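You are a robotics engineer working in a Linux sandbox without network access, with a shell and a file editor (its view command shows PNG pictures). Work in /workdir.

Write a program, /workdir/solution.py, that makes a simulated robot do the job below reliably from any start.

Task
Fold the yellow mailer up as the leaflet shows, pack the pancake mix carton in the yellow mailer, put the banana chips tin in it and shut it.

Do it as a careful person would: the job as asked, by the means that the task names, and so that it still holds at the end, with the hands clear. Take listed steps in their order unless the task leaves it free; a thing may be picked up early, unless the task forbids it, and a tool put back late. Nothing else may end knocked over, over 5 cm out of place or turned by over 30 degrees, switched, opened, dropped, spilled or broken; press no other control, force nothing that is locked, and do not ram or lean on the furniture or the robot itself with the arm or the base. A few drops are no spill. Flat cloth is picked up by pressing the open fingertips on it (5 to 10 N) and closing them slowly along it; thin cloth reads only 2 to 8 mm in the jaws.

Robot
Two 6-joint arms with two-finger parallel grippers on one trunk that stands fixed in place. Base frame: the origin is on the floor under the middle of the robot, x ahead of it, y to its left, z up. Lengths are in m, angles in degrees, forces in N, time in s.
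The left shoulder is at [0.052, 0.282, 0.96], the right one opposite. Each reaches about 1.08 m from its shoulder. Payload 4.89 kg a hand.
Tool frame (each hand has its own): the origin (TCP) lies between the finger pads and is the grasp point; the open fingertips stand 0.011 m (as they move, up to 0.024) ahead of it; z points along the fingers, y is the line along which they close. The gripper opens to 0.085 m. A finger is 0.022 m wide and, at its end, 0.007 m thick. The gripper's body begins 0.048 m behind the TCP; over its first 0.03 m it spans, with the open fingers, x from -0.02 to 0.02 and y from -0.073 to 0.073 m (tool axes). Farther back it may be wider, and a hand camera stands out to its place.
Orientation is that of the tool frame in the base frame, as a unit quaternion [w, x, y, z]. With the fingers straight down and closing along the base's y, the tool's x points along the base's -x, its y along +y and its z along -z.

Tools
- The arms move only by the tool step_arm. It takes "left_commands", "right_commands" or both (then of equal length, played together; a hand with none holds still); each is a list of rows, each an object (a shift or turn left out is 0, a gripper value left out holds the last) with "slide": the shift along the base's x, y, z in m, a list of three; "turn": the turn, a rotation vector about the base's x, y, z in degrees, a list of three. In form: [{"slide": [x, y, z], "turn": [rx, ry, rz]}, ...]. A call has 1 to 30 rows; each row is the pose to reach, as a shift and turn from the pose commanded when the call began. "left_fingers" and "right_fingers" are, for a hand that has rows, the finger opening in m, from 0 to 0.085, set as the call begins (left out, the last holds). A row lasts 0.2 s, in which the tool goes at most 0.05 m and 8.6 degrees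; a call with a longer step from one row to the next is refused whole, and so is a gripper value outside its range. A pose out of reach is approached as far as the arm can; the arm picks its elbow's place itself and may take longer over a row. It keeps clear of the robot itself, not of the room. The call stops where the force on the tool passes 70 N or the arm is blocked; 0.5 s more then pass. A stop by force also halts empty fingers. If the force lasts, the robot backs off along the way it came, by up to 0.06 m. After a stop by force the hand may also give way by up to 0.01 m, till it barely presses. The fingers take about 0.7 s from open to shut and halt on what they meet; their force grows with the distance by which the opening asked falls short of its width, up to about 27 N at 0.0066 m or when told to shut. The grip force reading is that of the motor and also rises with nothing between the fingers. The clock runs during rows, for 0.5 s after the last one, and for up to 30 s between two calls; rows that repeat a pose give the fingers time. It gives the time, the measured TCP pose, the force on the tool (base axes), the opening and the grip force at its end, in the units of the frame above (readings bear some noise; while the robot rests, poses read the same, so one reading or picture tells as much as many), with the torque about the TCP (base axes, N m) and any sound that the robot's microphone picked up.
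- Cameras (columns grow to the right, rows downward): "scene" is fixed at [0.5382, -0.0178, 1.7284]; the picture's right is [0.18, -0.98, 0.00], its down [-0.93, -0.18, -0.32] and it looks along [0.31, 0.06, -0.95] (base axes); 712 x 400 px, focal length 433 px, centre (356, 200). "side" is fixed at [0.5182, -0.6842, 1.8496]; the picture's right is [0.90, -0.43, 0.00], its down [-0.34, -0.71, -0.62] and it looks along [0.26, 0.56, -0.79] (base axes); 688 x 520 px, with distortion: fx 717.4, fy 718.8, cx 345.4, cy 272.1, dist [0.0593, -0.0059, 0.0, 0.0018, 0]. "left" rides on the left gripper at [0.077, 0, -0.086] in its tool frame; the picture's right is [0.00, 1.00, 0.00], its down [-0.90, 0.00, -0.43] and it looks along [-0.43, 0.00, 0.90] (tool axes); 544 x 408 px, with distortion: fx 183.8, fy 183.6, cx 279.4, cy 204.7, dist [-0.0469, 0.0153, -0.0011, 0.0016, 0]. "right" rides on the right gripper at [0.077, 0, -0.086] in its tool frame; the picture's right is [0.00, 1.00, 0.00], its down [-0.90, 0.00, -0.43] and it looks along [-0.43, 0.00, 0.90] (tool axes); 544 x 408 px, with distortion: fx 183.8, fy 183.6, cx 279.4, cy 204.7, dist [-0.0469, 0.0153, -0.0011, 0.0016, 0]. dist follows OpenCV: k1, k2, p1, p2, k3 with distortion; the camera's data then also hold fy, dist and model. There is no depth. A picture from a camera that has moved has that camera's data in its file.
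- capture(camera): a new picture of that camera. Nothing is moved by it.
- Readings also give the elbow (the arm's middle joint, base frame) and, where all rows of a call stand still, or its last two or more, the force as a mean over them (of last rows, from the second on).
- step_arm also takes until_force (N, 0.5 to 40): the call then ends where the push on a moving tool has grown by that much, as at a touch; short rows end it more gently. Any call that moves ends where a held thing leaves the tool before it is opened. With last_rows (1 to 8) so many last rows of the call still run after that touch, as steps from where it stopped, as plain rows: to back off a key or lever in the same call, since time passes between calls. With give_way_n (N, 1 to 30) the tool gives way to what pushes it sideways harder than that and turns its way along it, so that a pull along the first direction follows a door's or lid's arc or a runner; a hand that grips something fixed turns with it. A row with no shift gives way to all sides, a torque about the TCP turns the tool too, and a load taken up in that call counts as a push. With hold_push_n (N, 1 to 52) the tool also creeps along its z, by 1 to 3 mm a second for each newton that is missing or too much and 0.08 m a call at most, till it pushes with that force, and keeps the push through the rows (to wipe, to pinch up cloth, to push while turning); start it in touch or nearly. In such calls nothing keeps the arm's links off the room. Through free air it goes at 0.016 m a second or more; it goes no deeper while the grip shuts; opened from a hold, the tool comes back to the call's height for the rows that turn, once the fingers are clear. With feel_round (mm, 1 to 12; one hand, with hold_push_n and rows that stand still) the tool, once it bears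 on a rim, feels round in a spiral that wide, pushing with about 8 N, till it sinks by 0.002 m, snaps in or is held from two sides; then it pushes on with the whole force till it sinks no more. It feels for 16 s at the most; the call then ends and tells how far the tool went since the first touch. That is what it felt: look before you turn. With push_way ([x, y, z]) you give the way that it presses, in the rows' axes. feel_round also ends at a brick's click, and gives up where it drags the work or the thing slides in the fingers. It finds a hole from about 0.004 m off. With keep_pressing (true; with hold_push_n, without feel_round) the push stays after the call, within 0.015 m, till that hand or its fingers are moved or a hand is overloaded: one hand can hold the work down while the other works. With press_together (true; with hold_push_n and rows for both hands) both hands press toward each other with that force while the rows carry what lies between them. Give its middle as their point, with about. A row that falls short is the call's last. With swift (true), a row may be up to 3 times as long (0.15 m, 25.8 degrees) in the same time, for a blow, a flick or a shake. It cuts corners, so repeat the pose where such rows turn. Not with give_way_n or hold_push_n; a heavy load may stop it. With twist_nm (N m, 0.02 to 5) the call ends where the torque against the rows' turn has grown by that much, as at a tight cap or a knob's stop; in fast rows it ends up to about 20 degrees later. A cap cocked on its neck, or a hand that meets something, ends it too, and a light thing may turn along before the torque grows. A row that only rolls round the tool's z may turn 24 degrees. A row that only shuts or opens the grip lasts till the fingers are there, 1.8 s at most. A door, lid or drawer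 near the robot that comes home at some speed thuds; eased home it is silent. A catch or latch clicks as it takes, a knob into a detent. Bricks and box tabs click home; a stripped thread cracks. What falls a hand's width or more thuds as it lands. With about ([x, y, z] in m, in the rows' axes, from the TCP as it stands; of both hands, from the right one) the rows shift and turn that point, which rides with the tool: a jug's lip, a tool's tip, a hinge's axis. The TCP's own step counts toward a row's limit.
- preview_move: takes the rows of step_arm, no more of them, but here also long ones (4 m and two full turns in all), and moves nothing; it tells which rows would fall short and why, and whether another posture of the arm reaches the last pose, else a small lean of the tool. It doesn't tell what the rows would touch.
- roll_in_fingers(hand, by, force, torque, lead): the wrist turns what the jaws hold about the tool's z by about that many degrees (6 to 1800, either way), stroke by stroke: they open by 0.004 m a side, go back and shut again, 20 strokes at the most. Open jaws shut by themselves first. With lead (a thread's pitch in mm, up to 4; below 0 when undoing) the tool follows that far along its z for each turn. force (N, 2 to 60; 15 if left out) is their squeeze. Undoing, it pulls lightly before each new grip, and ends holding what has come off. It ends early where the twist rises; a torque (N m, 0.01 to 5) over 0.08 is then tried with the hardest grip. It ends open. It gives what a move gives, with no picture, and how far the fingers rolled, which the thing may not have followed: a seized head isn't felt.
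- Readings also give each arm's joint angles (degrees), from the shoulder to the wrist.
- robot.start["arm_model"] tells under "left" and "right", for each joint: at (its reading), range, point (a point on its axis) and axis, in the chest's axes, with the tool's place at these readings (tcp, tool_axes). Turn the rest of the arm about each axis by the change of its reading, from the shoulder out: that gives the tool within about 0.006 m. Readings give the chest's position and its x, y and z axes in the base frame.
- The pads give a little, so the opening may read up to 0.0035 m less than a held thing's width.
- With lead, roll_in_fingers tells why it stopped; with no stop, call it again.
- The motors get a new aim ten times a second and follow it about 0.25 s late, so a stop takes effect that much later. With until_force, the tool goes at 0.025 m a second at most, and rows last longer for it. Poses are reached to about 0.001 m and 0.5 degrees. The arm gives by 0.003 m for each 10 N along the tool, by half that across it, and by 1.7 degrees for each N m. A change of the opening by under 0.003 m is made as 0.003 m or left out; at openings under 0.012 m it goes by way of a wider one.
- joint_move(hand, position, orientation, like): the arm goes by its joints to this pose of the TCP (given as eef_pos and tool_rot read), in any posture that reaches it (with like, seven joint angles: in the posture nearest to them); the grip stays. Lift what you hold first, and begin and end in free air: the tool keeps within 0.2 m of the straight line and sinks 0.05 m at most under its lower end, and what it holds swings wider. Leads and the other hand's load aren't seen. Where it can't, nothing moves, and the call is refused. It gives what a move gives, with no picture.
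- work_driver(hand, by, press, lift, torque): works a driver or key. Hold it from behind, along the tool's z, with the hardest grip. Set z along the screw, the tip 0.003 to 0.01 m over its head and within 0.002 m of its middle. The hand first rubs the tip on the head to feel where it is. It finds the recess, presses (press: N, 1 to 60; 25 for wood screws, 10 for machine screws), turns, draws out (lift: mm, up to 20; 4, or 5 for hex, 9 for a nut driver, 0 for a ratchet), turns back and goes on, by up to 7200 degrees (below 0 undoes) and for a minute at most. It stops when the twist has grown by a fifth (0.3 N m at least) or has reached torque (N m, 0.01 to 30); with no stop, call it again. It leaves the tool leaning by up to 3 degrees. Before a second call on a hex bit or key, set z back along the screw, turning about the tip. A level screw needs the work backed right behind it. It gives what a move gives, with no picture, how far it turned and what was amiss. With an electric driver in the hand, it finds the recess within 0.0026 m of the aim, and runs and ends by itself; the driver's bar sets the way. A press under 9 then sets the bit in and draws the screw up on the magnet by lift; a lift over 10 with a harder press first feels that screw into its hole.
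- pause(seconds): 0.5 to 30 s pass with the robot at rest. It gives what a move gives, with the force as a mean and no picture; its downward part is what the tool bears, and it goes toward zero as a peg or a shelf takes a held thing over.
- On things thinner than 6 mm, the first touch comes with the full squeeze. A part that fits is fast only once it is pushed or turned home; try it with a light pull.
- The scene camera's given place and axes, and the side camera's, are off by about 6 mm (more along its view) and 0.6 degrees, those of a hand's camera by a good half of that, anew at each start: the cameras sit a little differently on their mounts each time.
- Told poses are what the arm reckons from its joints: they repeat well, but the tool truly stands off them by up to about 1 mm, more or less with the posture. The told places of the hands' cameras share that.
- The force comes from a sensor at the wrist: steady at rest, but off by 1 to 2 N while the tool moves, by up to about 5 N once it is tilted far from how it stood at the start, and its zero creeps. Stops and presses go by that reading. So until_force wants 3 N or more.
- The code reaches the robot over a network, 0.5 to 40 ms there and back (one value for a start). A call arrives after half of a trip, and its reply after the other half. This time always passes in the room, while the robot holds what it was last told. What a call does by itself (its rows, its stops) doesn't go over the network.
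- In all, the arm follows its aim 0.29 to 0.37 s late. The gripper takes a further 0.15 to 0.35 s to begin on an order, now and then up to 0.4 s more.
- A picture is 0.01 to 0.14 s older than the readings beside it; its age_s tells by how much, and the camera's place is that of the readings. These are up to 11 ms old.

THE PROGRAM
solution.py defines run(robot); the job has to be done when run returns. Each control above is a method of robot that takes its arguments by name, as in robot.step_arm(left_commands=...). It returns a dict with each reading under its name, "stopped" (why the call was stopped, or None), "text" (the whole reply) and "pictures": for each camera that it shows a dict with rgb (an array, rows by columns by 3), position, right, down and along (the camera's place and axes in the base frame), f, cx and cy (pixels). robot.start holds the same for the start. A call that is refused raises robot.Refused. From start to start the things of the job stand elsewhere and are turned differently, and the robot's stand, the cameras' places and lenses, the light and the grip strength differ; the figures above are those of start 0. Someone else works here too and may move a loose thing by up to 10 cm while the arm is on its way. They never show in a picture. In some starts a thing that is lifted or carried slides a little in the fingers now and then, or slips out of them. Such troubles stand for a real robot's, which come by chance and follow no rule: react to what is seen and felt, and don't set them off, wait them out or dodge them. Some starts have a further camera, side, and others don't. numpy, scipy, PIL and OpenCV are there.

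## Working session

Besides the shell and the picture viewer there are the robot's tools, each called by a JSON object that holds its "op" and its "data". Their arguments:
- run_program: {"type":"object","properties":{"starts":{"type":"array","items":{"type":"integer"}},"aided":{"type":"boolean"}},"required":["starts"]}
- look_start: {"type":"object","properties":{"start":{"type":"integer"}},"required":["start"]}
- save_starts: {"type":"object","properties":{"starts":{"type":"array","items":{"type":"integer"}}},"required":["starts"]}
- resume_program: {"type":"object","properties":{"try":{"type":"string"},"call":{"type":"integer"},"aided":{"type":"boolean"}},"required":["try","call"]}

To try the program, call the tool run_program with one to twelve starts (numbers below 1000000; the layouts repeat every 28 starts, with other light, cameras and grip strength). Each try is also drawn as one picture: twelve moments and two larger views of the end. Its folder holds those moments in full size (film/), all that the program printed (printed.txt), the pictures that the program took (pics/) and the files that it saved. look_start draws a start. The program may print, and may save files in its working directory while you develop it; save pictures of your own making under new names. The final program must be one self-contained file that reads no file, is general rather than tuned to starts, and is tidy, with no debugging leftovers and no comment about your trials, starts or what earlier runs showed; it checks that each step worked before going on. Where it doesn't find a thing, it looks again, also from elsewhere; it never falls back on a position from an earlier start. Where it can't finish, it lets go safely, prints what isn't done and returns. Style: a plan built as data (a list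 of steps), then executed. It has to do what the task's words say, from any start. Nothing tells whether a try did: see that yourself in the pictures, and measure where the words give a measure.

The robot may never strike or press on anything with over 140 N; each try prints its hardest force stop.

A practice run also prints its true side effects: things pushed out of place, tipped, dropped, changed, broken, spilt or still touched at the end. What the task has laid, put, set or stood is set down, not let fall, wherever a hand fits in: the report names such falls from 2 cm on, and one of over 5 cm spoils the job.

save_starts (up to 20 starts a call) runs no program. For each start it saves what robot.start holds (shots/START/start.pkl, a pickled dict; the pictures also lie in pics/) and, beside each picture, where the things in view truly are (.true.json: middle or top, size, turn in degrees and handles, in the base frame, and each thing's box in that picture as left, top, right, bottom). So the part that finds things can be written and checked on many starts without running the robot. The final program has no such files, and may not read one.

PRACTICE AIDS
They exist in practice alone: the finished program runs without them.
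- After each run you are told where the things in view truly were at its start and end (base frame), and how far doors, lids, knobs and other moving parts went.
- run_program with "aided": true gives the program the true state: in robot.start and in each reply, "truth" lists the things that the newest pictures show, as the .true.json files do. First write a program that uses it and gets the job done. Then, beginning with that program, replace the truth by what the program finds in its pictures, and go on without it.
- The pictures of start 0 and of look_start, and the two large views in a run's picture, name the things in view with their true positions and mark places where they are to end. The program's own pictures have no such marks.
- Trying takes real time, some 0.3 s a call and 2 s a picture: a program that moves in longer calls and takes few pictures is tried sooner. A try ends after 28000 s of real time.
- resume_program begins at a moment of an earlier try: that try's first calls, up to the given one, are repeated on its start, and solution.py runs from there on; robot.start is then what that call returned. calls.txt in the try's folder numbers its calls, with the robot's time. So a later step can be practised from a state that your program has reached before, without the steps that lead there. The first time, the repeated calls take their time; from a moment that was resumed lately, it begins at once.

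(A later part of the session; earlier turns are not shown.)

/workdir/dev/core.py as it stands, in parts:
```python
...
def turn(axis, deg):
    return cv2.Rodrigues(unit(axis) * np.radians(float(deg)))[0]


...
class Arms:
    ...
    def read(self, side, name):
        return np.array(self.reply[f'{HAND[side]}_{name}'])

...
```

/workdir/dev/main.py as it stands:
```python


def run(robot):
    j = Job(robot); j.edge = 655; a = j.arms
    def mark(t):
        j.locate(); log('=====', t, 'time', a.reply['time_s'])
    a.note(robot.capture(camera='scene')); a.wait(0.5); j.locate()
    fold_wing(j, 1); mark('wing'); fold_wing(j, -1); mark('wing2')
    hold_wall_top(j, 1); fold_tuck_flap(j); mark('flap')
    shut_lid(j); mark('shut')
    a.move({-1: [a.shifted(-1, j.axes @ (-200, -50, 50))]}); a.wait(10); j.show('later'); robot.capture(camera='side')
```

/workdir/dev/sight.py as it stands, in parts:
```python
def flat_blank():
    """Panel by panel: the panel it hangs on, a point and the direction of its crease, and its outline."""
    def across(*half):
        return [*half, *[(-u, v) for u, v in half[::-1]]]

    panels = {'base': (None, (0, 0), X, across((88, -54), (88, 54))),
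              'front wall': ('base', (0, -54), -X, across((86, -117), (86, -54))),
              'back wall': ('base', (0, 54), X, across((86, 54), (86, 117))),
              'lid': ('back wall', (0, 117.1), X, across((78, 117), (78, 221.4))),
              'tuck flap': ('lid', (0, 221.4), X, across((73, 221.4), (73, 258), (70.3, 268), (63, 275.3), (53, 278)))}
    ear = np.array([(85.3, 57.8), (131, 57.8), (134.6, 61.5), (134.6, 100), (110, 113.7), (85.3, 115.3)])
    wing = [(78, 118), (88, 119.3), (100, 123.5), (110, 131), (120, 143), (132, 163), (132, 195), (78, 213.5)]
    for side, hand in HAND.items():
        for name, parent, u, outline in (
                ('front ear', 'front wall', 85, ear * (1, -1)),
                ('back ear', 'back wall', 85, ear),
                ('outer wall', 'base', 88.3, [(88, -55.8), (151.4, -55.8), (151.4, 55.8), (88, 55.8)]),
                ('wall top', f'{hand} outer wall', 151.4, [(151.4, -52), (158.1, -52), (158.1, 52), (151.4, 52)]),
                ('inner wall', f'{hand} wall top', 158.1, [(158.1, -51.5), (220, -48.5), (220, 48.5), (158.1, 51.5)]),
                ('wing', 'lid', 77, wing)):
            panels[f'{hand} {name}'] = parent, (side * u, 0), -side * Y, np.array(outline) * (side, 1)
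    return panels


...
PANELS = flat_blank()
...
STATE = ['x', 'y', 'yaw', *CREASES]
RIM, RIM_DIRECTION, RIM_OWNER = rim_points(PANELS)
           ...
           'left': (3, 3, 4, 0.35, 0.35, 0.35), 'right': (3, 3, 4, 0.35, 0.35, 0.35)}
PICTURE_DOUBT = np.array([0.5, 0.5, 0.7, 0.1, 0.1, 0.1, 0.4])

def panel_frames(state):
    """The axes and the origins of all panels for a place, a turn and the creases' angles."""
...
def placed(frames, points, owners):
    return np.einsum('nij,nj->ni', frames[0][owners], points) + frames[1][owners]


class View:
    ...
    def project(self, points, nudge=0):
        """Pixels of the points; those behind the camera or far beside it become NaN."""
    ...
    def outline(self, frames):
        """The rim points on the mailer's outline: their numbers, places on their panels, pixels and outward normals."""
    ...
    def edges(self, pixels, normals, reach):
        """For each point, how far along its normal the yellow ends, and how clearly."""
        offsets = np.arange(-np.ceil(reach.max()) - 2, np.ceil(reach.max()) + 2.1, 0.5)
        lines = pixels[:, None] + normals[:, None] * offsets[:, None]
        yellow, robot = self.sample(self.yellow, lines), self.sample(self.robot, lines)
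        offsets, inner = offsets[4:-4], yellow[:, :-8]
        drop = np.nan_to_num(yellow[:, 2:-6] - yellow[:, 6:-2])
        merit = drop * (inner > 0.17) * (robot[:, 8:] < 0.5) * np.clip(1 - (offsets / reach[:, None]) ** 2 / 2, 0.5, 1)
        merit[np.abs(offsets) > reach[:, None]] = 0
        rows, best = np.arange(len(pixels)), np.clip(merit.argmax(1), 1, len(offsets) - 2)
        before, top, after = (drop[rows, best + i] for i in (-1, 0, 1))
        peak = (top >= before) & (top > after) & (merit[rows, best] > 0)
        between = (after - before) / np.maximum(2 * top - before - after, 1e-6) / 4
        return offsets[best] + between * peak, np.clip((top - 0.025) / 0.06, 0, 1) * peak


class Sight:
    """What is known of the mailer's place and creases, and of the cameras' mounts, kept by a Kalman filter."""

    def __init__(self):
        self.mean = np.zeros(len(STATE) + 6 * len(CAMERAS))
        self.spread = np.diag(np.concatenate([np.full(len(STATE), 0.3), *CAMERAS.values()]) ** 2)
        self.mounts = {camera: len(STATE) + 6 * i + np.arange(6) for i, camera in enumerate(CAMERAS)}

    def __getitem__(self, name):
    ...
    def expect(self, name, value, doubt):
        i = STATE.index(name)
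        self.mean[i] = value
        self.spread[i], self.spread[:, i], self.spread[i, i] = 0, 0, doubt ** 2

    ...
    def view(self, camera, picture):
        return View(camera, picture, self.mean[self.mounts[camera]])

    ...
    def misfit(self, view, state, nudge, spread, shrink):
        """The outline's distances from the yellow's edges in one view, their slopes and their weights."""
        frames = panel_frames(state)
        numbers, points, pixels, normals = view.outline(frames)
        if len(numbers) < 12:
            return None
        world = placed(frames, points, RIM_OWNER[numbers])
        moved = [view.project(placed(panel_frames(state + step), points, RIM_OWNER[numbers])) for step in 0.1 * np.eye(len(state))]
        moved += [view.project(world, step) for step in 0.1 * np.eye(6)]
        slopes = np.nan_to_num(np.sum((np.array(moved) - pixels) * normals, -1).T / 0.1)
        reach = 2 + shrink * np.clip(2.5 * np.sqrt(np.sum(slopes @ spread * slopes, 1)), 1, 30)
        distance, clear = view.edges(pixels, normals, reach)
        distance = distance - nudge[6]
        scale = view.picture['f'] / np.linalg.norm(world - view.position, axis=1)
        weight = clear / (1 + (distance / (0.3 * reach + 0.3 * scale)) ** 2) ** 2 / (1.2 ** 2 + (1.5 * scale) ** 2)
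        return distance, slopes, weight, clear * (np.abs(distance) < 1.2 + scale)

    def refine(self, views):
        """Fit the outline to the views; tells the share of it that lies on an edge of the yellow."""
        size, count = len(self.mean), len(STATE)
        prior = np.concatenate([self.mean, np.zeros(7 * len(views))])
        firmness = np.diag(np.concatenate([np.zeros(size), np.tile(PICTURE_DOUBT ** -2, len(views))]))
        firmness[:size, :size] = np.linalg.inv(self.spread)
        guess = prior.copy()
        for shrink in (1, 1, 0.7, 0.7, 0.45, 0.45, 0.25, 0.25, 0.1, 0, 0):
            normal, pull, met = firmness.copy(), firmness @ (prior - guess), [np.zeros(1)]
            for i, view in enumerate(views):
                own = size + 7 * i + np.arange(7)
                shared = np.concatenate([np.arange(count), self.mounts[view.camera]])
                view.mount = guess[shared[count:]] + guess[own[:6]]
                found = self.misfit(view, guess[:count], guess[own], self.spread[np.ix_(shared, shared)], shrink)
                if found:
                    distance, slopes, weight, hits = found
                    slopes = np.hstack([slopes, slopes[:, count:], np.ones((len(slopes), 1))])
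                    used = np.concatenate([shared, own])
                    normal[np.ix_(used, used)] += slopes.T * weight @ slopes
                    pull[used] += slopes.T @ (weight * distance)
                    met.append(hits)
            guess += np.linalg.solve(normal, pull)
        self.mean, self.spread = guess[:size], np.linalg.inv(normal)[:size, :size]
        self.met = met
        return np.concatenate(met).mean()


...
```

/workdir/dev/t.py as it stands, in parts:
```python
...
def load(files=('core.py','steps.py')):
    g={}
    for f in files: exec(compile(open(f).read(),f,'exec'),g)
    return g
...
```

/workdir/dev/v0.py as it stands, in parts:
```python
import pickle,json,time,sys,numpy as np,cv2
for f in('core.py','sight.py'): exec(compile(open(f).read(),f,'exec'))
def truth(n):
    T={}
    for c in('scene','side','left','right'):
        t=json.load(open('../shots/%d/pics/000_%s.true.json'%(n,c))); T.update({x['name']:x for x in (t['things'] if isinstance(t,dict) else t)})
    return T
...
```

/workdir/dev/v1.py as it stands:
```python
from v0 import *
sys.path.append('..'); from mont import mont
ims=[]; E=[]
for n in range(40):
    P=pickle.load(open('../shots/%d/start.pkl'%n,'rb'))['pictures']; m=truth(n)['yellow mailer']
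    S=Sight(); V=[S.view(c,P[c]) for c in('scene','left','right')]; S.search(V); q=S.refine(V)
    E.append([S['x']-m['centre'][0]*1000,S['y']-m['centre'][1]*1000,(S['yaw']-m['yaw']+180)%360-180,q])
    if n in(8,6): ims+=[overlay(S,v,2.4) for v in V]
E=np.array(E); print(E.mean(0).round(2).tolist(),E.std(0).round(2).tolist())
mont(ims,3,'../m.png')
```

View /workdir/m.png

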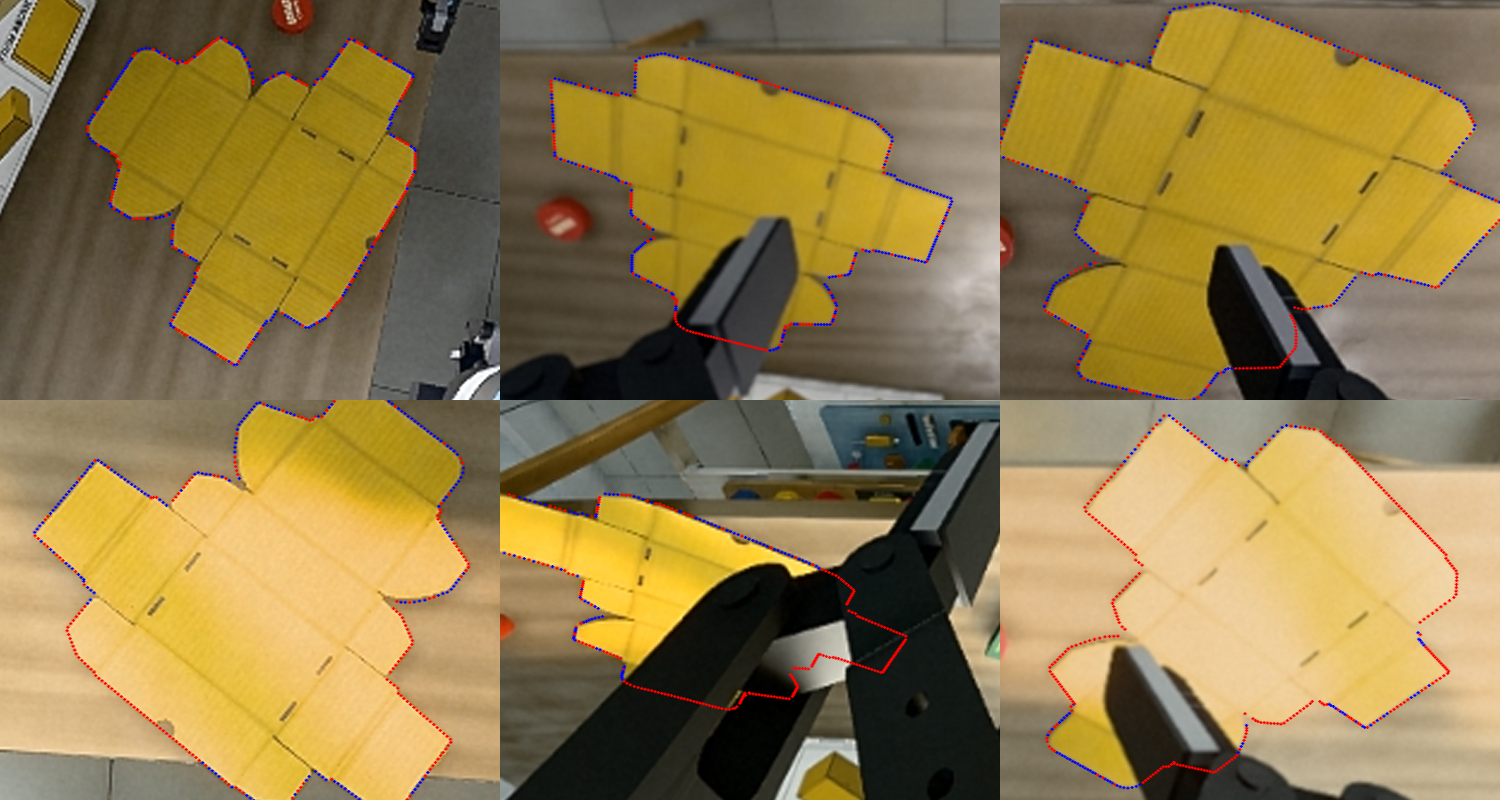

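```bash
cd /workdir/dev; python - <<'E'
s=open('sight.py').read()
a=s.index("        offsets, inner = offsets[4:-4]"); b=s.index("class Sight")
s=s[:a]+'''        drop = np.nan_to_num(yellow[:, :-4] - yellow[:, 4:])
        offsets, before, top, after = offsets[4:-4], drop[:, 1:-3], drop[:, 2:-2], drop[:, 3:-1]
        away = np.abs(offsets) / reach[:, None]
        merit = top * (1 - away ** 2 / 2) * ((top >= before) & (top > after) & (away <= 1) & (yellow[:, :-8] > 0.15) & (robot[:, 8:] < 0.5))
        best = np.arange(len(pixels)), merit.argmax(1)
        between = (after - before)[best] / np.maximum(2 * top - before - after, 1e-6)[best] / 4
        found = merit[best] > 0
        return (offsets[best[1]] + between) * found, np.clip((top[best] - 0.02) / 0.05, 0, 1) * found


'''+s[b:]
open('sight.py','w').write(s)
E
python v1.py; cat > v2.py <<'E'
from v0 import *
R={}
for n in range(40):
    P=pickle.load(open('../shots/%d/start.pkl'%n,'rb'))['pictures']; m=truth(n)['yellow mailer']
    S=Sight()
    for k,v,d in zip(STATE,(m['centre'][0]*1000,m['centre'][1]*1000,m['yaw']),(.3,.3,.3)): S.expect(k,v,d)
    V=[S.view(c,P[c]) for c in('scene','side','left','right')]; S.refine(V)
    for v in V:
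        f=panel_frames(S.mean[:18]); nb,p,px,nr=v.outline(f)
        if len(nb)<12: continue
        d,c=v.edges(px,nr,np.full(len(nb),3.)); out=np.cross(RIM_DIRECTION[nb],Z)
        g=np.abs(np.sum((v.project(placed(f,p+out,RIM_OWNER[nb]))-px)*nr,1))
        for i,dd,cc,gg in zip(nb,d,c,g):
            if cc>.8 and gg>.3: R.setdefault((RIM_OWNER[i],tuple(RIM_DIRECTION[i].round(2))),[]).append((dd/gg,*RIM[i,:2],dd))
    R.setdefault('m',[]).append(S.mean[18:])
print(np.mean(R['m'],0).reshape(4,6)); print(np.std(R.pop('m'),0).reshape(4,6))
print('; '.join('%s(%d,%d) %.1f'%(''.join(w[0] for w in list(PANELS)[k[0]].split()),*np.mean(v,0)[1:3],np.median(np.array(v)[:,0])) for k,v in sorted(R.items()) if len(v)>60))
E
python v2.py
```

```text
[-1.8, -0.21, -0.08, 0.85] [1.92, 2.04, 0.29, 0.07]Traceback (most recent call last):
  File "/workdir/dev/v2.py", line 9, in <module>
    f=panel_frames(S.mean[:18]); nb,p,px,nr=v.outline(f)
                                            ~~~~~~~~~^^^
  File "sight.py", line 115, in outline
    faces = self.faces(frames)
  File "sight.py", line 102, in faces
    return np.array([self.project(placed(frames, RIM + face * CARD / 2 * Z, RIM_OWNER)) for face in (-1, 1)])
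                                  ~~~~~~^^^^^^^^^^^^^^^^^^^^^^^^^^^^^^^^^^^^^^^^^^^^^^
  File "sight.py", line 60, in placed
    return np.einsum('nij,nj->ni', frames[0][owners], points) + frames[1][owners]
                                   ~~~~~~~~~^^^^^^^^
IndexError: index 16 is out of bounds for axis 0 with size 16
```

```bash
cd /workdir/dev; sed -i 's/\[:18\]/[:19]/; s/\[18:\]/[19:]/' v2.py; python v2.py
```

```text
[[ 0.5 -0.5  8.9  0.1  0.  -0.1]
 [-0.7  1.6  7.5  0.1 -0.1 -0. ]
 [-0.8  0.6  2.6  0.1  0.  -0. ]
 [ 0.9  0.1  2.3  0.   0.1 -0. ]]
[[2.2 1.7 6.6 0.3 0.3 0.3]
 [2.1 2.1 3.7 0.2 0.2 0.2]
 [1.4 1.3 2.5 0.1 0.2 0.2]
 [1.4 1.3 2.4 0.2 0.2 0.1]]
fw(0,-117) 0.7; l(0,221) -1.3; l(-78,217) 0.2; l(78,217) 0.8; tf(0,278) 0.3; tf(-58,276) -0.2; tf(58,276) -0.6; tf(-66,271) -0.6; tf(66,271) -0.9; tf(-71,262) -0.1; tf(71,263) -0.5; tf(-73,239) 0.7; tf(73,239) 0.4; rfe(97,-114) 0.7; rfe(122,-106) 0.1; rfe(134,-80) 0.9; rbe(103,114) 0.5; rbe(122,106) 0.1; rbe(134,80) 0.9; row(143,55) 0.6; row(151,7) 1.3; row(144,-55) 0.4; rwt(154,52) 1.2; rwt(154,-52) 1.1; riw(188,50) 0.9; riw(220,0) 0.4; riw(188,-50) 1.0; rw(105,204) 1.5; rw(132,178) -0.4; rw(125,152) -0.8; rw(115,137) -1.9; rw(105,127) -2.2; lfe(-134,-80) 1.0; lfe(-122,-106) 0.1; lfe(-97,-114) 0.4; lbe(-134,80) 0.9; lbe(-122,106) -0.1; lbe(-103,114) 0.1; low(-143,-55) 0.4; low(-151,-3) 1.3; low(-144,55) 0.2; lwt(-154,-52) 0.9; lwt(-154,52) 0.8; liw(-188,-50) 0.6; liw(-220,0) 0.4; liw(-188,50) 0.7; lw(-105,127) -2.4; lw(-114,136) -2.1; lw(-125,152) -0.9; lw(-132,178) -0.2; lw(-105,204) 1.2
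```

```bash
cd /workdir/dev; sed -i 's/0.1, 0.1, 0.1, 0.4\])/0.1, 0.1, 0.1, 1.5])/; s/        self.met = met/        self.met = met; self.own = guess[size:].reshape(-1, 7)/' sight.py; sed -i "s/R.setdefault('m',\[\]).append(S.mean\[19:\])/R.setdefault('m',[]).append(np.c_[S.mean[19:].reshape(4,6),S.own[:,6]*10])/; s/reshape(4,6)); print/reshape(4,7)); print/; s/0).reshape(4,6))$/0).reshape(4,7))/" v2.py; python v2.py | head -8; python v1.py
```

```text
[[ 0.4 -0.6  7.5  0.1  0.  -0.1  3.5]
 [-0.7  1.8  6.3  0.1 -0.1 -0.   3. ]
 [-0.4  0.4  2.1  0.1  0.  -0.   4. ]
 [ 0.7 -0.   2.   0.   0.1 -0.   1.9]]
[[2.2 1.7 6.5 0.3 0.3 0.3 1.7]
 [2.1 2.1 3.4 0.2 0.2 0.2 1.4]
 [1.4 1.3 2.3 0.2 0.2 0.2 1.9]
 [1.4 1.3 2.2 0.1 0.2 0.1 2.8]]
[-1.35, -0.42, -0.09, 0.85] [1.92, 2.08, 0.29, 0.07]
```

```bash
cd /workdir/dev; cat > v2.py <<'E'
from v0 import *
R={}
for n in range(40):
    P=pickle.load(open('../shots/%d/start.pkl'%n,'rb'))['pictures']; m=truth(n)['yellow mailer']
    S=Sight()
    for k,v,d in zip(STATE,(m['centre'][0]*1000,m['centre'][1]*1000,m['yaw']),(.3,.3,.3)): S.expect(k,v,d)
    V=[S.view(c,P[c]) for c in('scene','side','left','right')]; S.refine(V)
    for v in V:
        v.mount=np.zeros(6)
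        st=np.zeros(19); st[:3]=m['centre'][0]*1000,m['centre'][1]*1000,m['yaw']
        f=panel_frames(st); nb,p,px,nr=v.outline(f)
        if len(nb)<12: continue
        d,c=v.edges(px,nr,np.full(len(nb),9.)); out=np.cross(RIM_DIRECTION[nb],Z)
        g=np.abs(np.sum((v.project(placed(f,p+out,RIM_OWNER[nb]))-px)*nr,1))
        for i,dd,cc,gg in zip(nb,d,c,g):
            if cc>.8 and gg>.3: R.setdefault((RIM_OWNER[i],tuple(RIM_DIRECTION[i].round(2))),[]).append(((dd-.3)/gg,*RIM[i,:2],dd))
print('; '.join('%s(%d,%d) %.1f'%(''.join(w[0] for w in list(PANELS)[k[0]].split()),*np.mean(v,0)[1:3],np.median(np.array(v)[:,0])) for k,v in sorted(R.items()) if len(v)>200))
T=truth(20); m=T['yellow mailer']; Q=turn(Z,m['yaw'])
for n in range(40): 
  T=truth(n); m=T['yellow mailer']; Q=turn(Z,m['yaw'])
  for k,x in T.items():
    if 'now' in x: R.setdefault(k,[]).append(np.r_[(Q.T@(np.array(x['centre'])-m['centre']))[:2]*1000,np.array(x['size'])*1000])
for k in R:
    if isinstance(k,str) and 'left' not in k: print(k[14:],np.mean(R[k],0))
E
python v2.py
```

```text
fw(0,-117) 0.0; tf(0,278) 1.8; tf(-73,239) 0.1; tf(73,239) 0.8; rfe(97,-114) 0.7; rfe(122,-106) 0.7; rfe(134,-81) 1.0; rbe(103,114) 0.1; rbe(122,106) 0.5; rbe(134,80) 1.2; row(143,55) -0.5; row(144,-55) -0.6; rwt(154,52) 1.6; rwt(154,-52) 1.1; riw(188,50) 0.9; riw(220,0) 1.6; riw(188,-50) 0.2; rw(105,204) 2.8; rw(132,178) -0.1; rw(125,152) -1.0; rw(114,136) -2.6; rw(105,127) -4.0; lfe(-134,-80) 1.0; lfe(-122,-106) -0.4; lfe(-97,-114) 0.2; lbe(-134,80) -0.1; lbe(-122,106) -0.5; lbe(-104,114) 0.2; low(-144,-55) -0.4; low(-144,55) -0.1; lwt(-154,-52) 0.4; lwt(-154,52) 1.0; liw(-188,-50) -0.2; liw(-220,0) 0.9; liw(-187,50) 0.7; lw(-105,127) -4.4; lw(-114,136) -3.7; lw(-125,152) -2.2; lw(-132,178) -1.1; lw(-105,204) 2.1Traceback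 (most recent call last):
  File "/workdir/dev/v2.py", line 22, in <module>
    if 'now' in x: R.setdefault(k,[]).append(np.r_[(Q.T@(np.array(x['centre'])-m['centre']))[:2]*1000,np.array(x['size'])*1000])
                                                                                                               ~^^^^^^^^
KeyError: 'size'
```

```bash
cd /workdir/dev; cat > v3.py <<'E'
from v0 import *
R={}
for n in range(40): 
  T=truth(n); m=T['yellow mailer']; Q=turn(Z,m['yaw'])
  for k,x in T.items():
    if 'now' in x: R.setdefault(k,[]).append((Q.T@(np.array(x['centre'])-m['centre']))[:2]*1000)
print({k[14:]:np.mean(R[k],0).round(1).tolist() for k in R if 'left' not in k}); print(x.keys(), [x for x in T.values() if 'now' in x][0])
E
python v3.py
```

```text
{'right inner wall': [189.2, -0.3], 'right wall top': [155.0, -0.3], 'right outer wall': [120.0, -0.1], 'right front ear': [108.7, -84.4], 'right back ear': [109.1, 84.0], 'right lid wing': [100.5, 169.6], 'front wall': [0.1, -85.2], 'back wall': [0.2, 85.6], '': [-741.0, -404.3], 'lid': [-0.0, 169.4], 'tuck flap': [-0.8, 249.6]}
dict_keys(['name', 'centre', 'moves', 'axis', 'pivot', 'now', 'shut_open', 'box']) {'name': 'cutlery drawer', 'centre': [0.38, 0.788, 0.738], 'handles': [[0.38, 0.576, 0.752]], 'moves': 'slides', 'axis': [0.0, -1.0, 0.0], 'now': 0.0, 'shut_open': [0.0, 0.34]}
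```

```bash
cd /workdir/dev; python - <<'E'
s=open('sight.py').read()
s=s.replace("wing = [(78, 118), (88, 119.3), (100, 123.5), (110, 131), (120, 143), (132, 163), (132, 195), (78, 213.5)]","wing = [(78, 119), (88, 121.5), (100, 127.5), (110, 135.5), (120, 146.5), (131.5, 165), (131.5, 197.5), (78, 216)]")
s=s.replace("across((73, 221.4), (73, 258), (70.3, 268), (63, 275.3), (53, 278))","across((73.3, 221.7), (73.3, 259), (70.6, 269), (63.3, 276.6), (53.3, 279.4))").replace("(78, 221.4)","(78, 221.7)").replace("(0, 221.4)","(0, 221.7)")
s=s.replace("(134.6, 61.5), (134.6, 100), (110, 113.7), (85.3, 115.3)","(135.3, 61.5), (135.3, 100), (110, 114), (85.3, 115.6)").replace("(158.1, -51.5), (220, -48.5), (220, 48.5), (158.1, 51.5)","(158.1, -52), (221, -49), (221, 49), (158.1, 52)")
s=s.replace("0.1, 0.1, 0.1, 1.5])","0.1, 0.1, 0.1, 0.3])").replace("distance = distance - nudge[6]","distance = distance - 0.3 - nudge[6]")
open('sight.py','w').write(s)
E
python v1.py; cat > v3.py <<'E'
from v0 import *
for n in range(28): 
  T=truth(n); m,c,t=(T[k] for k in('yellow mailer','pancake mix carton','banana chips tin')); I=lambda x:(np.array(x['centre'][:2])*1000).round().astype(int)
  s=pickle.load(open('../shots/%d/start.pkl'%n,'rb'))
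  print(n,*I(m),int(m['yaw']),'|',*I(c),int(c['yaw']),'|',*I(t),'| gap',I(c)[1]-I(t)[1],'|',*(np.array(s['left_eef_pos']+s['right_eef_pos'])*1000).astype(int))
print({(k,tuple(x['size'])) for n in range(40) for k,x in truth(n).items() if k in('yellow mailer','pancake mix carton','banana chips tin')})
E
python v3.py
```

```text
[-0.58, -0.21, -0.09, 0.86] [1.77, 1.98, 0.29, 0.07]
0 765 -38 -123 | 880 345 -152 | 862 -313 | gap 658 | 669 249 1069 606 -242 1031
1 694 -23 -95 | 813 389 162 | 814 -264 | gap 653 | 422 618 977 569 -187 983
2 708 5 -101 | 771 337 70 | 810 -309 | gap 646 | 593 306 1058 410 -609 1031
3 769 -78 -91 | 850 322 67 | 883 -321 | gap 643 | 551 222 1044 669 -341 1067
4 705 -41 -76 | 808 315 -70 | 819 -322 | gap 637 | 670 328 1060 584 -339 994
5 768 118 -57 | 772 429 -24 | 770 -131 | gap 560 | 632 441 979 601 -195 1012
6 743 -29 -109 | 830 332 107 | 797 -268 | gap 600 | 566 194 1083 638 -203 981
7 762 56 -52 | 785 442 7 | 818 -208 | gap 650 | 571 316 1022 610 -162 1066
8 775 111 -125 | 833 476 -30 | 819 -185 | gap 661 | 357 663 1000 650 -216 1028
9 772 -31 -53 | 800 383 -36 | 774 -296 | gap 679 | 509 233 1057 627 -201 1027
10 791 120 -69 | 878 431 153 | 821 -242 | gap 673 | 378 657 1033 579 -205 1065
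11 783 -91 -103 | 840 314 -125 | 849 -325 | gap 639 | 536 164 1049 513 -223 1071
12 714 -95 -101 | 812 296 62 | 806 -305 | gap 601 | 662 250 991 638 -411 1043
13 791 102 -70 | 783 380 89 | 828 -260 | gap 640 | 541 286 1050 420 -575 1094
14 776 13 -116 | 826 336 167 | 806 -268 | gap 604 | 522 204 1049 531 -178 1060
15 772 78 -88 | 828 435 172 | 853 -259 | gap 694 | 587 333 1035 404 -581 1035
16 752 116 -71 | 853 455 173 | 847 -143 | gap 598 | 691 389 1037 533 -171 1072
17 769 8 -112 | 885 394 -6 | 888 -346 | gap 740 | 649 290 1025 601 -300 1030
18 728 77 -123 | 812 444 135 | 792 -204 | gap 648 | 634 349 1012 548 -115 1048
19 755 82 -73 | 809 356 -29 | 789 -276 | gap 632 | 532 270 1045 651 -285 1028
20 753 -71 -88 | 810 355 113 | 873 -283 | gap 638 | 537 251 1058 605 -355 989
21 769 44 -100 | 814 344 -87 | 783 -281 | gap 625 | 625 248 1046 577 -219 1066
22 788 41 -128 | 865 375 52 | 874 -233 | gap 608 | 641 248 1034 689 -192 983
23 748 26 -97 | 797 432 -96 | 832 -208 | gap 640 | 545 301 987 411 -587 1054
24 786 -66 -109 | 854 330 -63 | 828 -280 | gap 610 | 658 270 1021 545 -256 998
25 783 53 -153 | 839 358 23 | 793 -275 | gap 633 | 621 263 1027 637 -223 1012
26 756 -12 -109 | 813 290 134 | 786 -297 | gap 587 | 402 609 1018 585 -311 992
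27 705 34 -106 | 828 385 -129 | 797 -277 | gap 662 | 655 342 1064 590 -199 975
{('yellow mailer', (0.176, 0.108, 0.003)), ('banana chips tin', (0.054, 0.054, 0.018)), ('pancake mix carton', (0.11, 0.055, 0.02))}
```

```bash
cd /workdir; ls; ls dev; wc -l dev/core.py dev/steps.py dev/sight.py dev/main.py; cat dev/core.py
```

```text
dev
geo.py
l.png
l2.png
m.png
mont.py
pics
runs
shots
show.py
solution.py
start0
aided_v1.py
core.py
e1.py
e2.py
e3.py
e4.py
e5.py
e6.py
edge.py
lib0.py
log.txt
main.py
p.sh
sight.py
sim.py
steps.py
steps_v1.py
t.py
t0.py
t1.py
t2.py
t3.py
t4.py
t5.py
t6.py
v0.py
v1.py
v2.py
v3.py
viz.py
  172 dev/core.py
  419 dev/steps.py
  259 dev/sight.py
   11 dev/main.py
  861 total
import numpy as np
import cv2
from scipy.spatial.transform import Rotation

X, Y, Z = np.eye(3)
TABLE = 740.0
CARD = 2.9
HAND = {1: 'right', -1: 'left'}
_LOG = open('log.txt', 'w')
def log(*a): print(*a, file=_LOG, flush=True)
np.set_printoptions(precision=1, suppress=True, linewidth=200)


class Trouble(Exception):
    pass


def sin(deg):
    return np.sin(np.radians(deg))


def cos(deg):
    return np.cos(np.radians(deg))


def unit(v):
    return np.asarray(v, float) / np.linalg.norm(v)


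def turn(axis, deg):
    return cv2.Rodrigues(unit(axis) * np.radians(float(deg)))[0]


def turn_between(R0, R1):
    return Rotation.from_matrix(R1 @ R0.T).as_rotvec(degrees=True)


def tool(heading, dip, roll=0):
    """Fingers pointing along a heading (0 ahead, 90 to the right), dip degrees below level.

    With no roll the camera is on the under side; a positive roll brings it round to the fingers' right.
    """
    level = np.array([[0, -1, 0], [0, 0, 1], [-1, 0, 0]], float)
    return turn(Z, -heading) @ turn(X, -dip) @ level @ turn(Z, -roll)


def tip_length(opening):
    return np.sqrt(57.5 ** 2 - (opening / 2 - 5.7) ** 2) - 33


def tip_extent(R, way, depth=7):
    """How far the last `depth` mm of the shut fingers stand out from the middle of their tips along `way`."""
    x, y, z = R.T @ way
    return max(a * abs(x) + b * abs(y) + c * z for a, b, c in ((9.7, 3.9, 0), (11, 5.4, -2), (11, 6.3, -depth)))


class Arms:
    """Moves both hands; hands are told by side (1 right, -1 left), poses are (place in mm, axes)."""

    def __init__(self, robot):
        self.robot = robot
        self.reply = robot.start
        self.aim = {side: self.pose(side) for side in HAND}
        self.T = {}
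        self.clicks = 0
        self.note(robot.start)

    def note(self, o):
        t = o.get('truth')
        if t:
            for x in (t['things'] if isinstance(t, dict) else t): self.T[x['name'].replace('yellow mailer ', '')] = x

    def read(self, side, name):
        return np.array(self.reply[f'{HAND[side]}_{name}'])

    def pose(self, side):
        return self.read(side, 'eef_pos') * 1000, Rotation.from_quat(np.roll(self.read(side, 'tool_rot'), -1)).as_matrix()

    def force(self, side):
        return self.read(side, 'mean force' if f'{HAND[side]}_mean force' in self.reply else 'wrist_force')

    def opening(self, side):
        return float(self.read(side, 'gripper_width')) * 1000

    def rows(self, side, path, step, swing):
        p, R = self.aim[side]
        rows = []
        for q, Q in path:
            w = turn_between(R, Q)
            n = max(1, int(np.ceil(max(np.linalg.norm(q - p) / step, np.linalg.norm(w) / swing) - 1e-6)))
            rows += [(p + (q - p) * i / n, cv2.Rodrigues(np.radians(w) * i / n)[0] @ R) for i in range(1, n + 1)]
            p, R = q, Q
        return rows

    def move(self, paths, fingers=None, step=45, swing=8.4, **options):
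        fingers = dict(fingers or {})
        paths = {**{side: [self.aim[side]] * 3 for side in fingers}, **paths}
        rows = {side: self.rows(side, path, step, swing) for side, path in paths.items()}
        count = max(map(len, rows.values()))
        for first in range(0, count, 30):
            call = dict(options)
            for side, own in rows.items():
                p, R = self.aim[side]
                part = [own[min(i, len(own) - 1)] for i in range(first, min(first + 30, count))]
                call[f'{HAND[side]}_commands'] = [
                    {'slide': ((q - p) / 1000).tolist(), 'turn': turn_between(R, Q).tolist()} for q, Q in part]
                if side in fingers:
                    call[f'{HAND[side]}_fingers'] = fingers.pop(side) / 1000
                self.aim[side] = part[-1]
            self.reply = self.robot.step_arm(**call)
            self.note(self.reply)
            snd = [l for l in self.reply['text'].split('\n') if 'sound' in l or 'click' in l]
            if snd: log('  SOUND', snd)
            self.clicks += self.reply['text'].count('click')
            if self.reply['stopped']:
                log('  STOPPED', self.reply['stopped'][:100])
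                for side in rows:
                    self.aim[side] = self.pose(side)
                return False
            for side in rows:
                if np.linalg.norm(self.pose(side)[0] - self.aim[side][0]) > 25:
                    log('  SHORT', side, self.pose(side)[0] - self.aim[side][0])
                    self.aim[side] = self.pose(side)
                    return False
        return True

    def wait(self, seconds):
        self.reply = self.robot.pause(seconds=seconds)
        self.note(self.reply)

    def shifted(self, side, by):
        p, R = self.aim[side]
        return p + by, R

    def press(self, free, newtons):
        """Lower the hands, whose readings in free air are given, until each bears down with so many newtons."""
        for _ in range(5):
            missing = {side: newtons - (self.force(side) - zero)[2] for side, zero in free.items()}
            if all(abs(short) < 1 + 0.12 * newtons for short in missing.values()):
                return
            self.move({side: [self.shifted(side, -Z * np.clip(short / 3, -5, 5))] * 2 for side, short in missing.items()}, step=3)


class Job:
    def __init__(self, robot):
        self.arms = Arms(robot)
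        self.locate()

    def locate(self):
        m = self.arms.T['yellow mailer']
        self.origin = np.array([m['centre'][0] * 1000, m['centre'][1] * 1000, TABLE])
        self.axes = turn(Z, m['yaw'])

    def angle(self, name):
        return self.arms.T[name]['now']

    def at(self, place, R, opening=0):
        """The pose with the middle of the fingertips at a place of the mailer's frame."""
        return self.origin + self.axes @ (np.asarray(place, float) - R[:, 2] * tip_length(opening)), self.axes @ R

    def against(self, place, way, R, depth=7):
        """The pose at which the shut fingers, pushing along `way`, meet a face at that place."""
        return self.at(place - way * tip_extent(R, way, depth), R)

    def show(self, tag=''):
        a = self.arms; m = a.T['yellow mailer']
        I = lambda v: ','.join('%d' % round(x) for x in v)
        now = {n: round(v['now']) for n, v in a.T.items() if 'now' in v}; old = getattr(self, 'old', {}); self.old = now
        log(tag, '|', ' '.join('%s=%d' % (''.join(w[0] for w in n.split()) if ' ' in n else n, v) for n, v in now.items() if v != old.get(n, 0)), '|',
            I((self.axes.T @ (np.array(m['centre']) * 1000 - self.origin))[:2]), '%.0f' % m['yaw'], 'tilt%d' % m['tilt'] if m['tilt'] else '', 'L' + I(self.axes.T @ a.force(-1)), 'R' + I(self.axes.T @ a.force(1)))
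        if type(a.robot).__module__ == 'sim':
            log('      ', a.robot.report()); a.robot.film.append((tag, [a.robot.draw(az, el, 300, .5, tag) for az, el in a.robot.views]))
```

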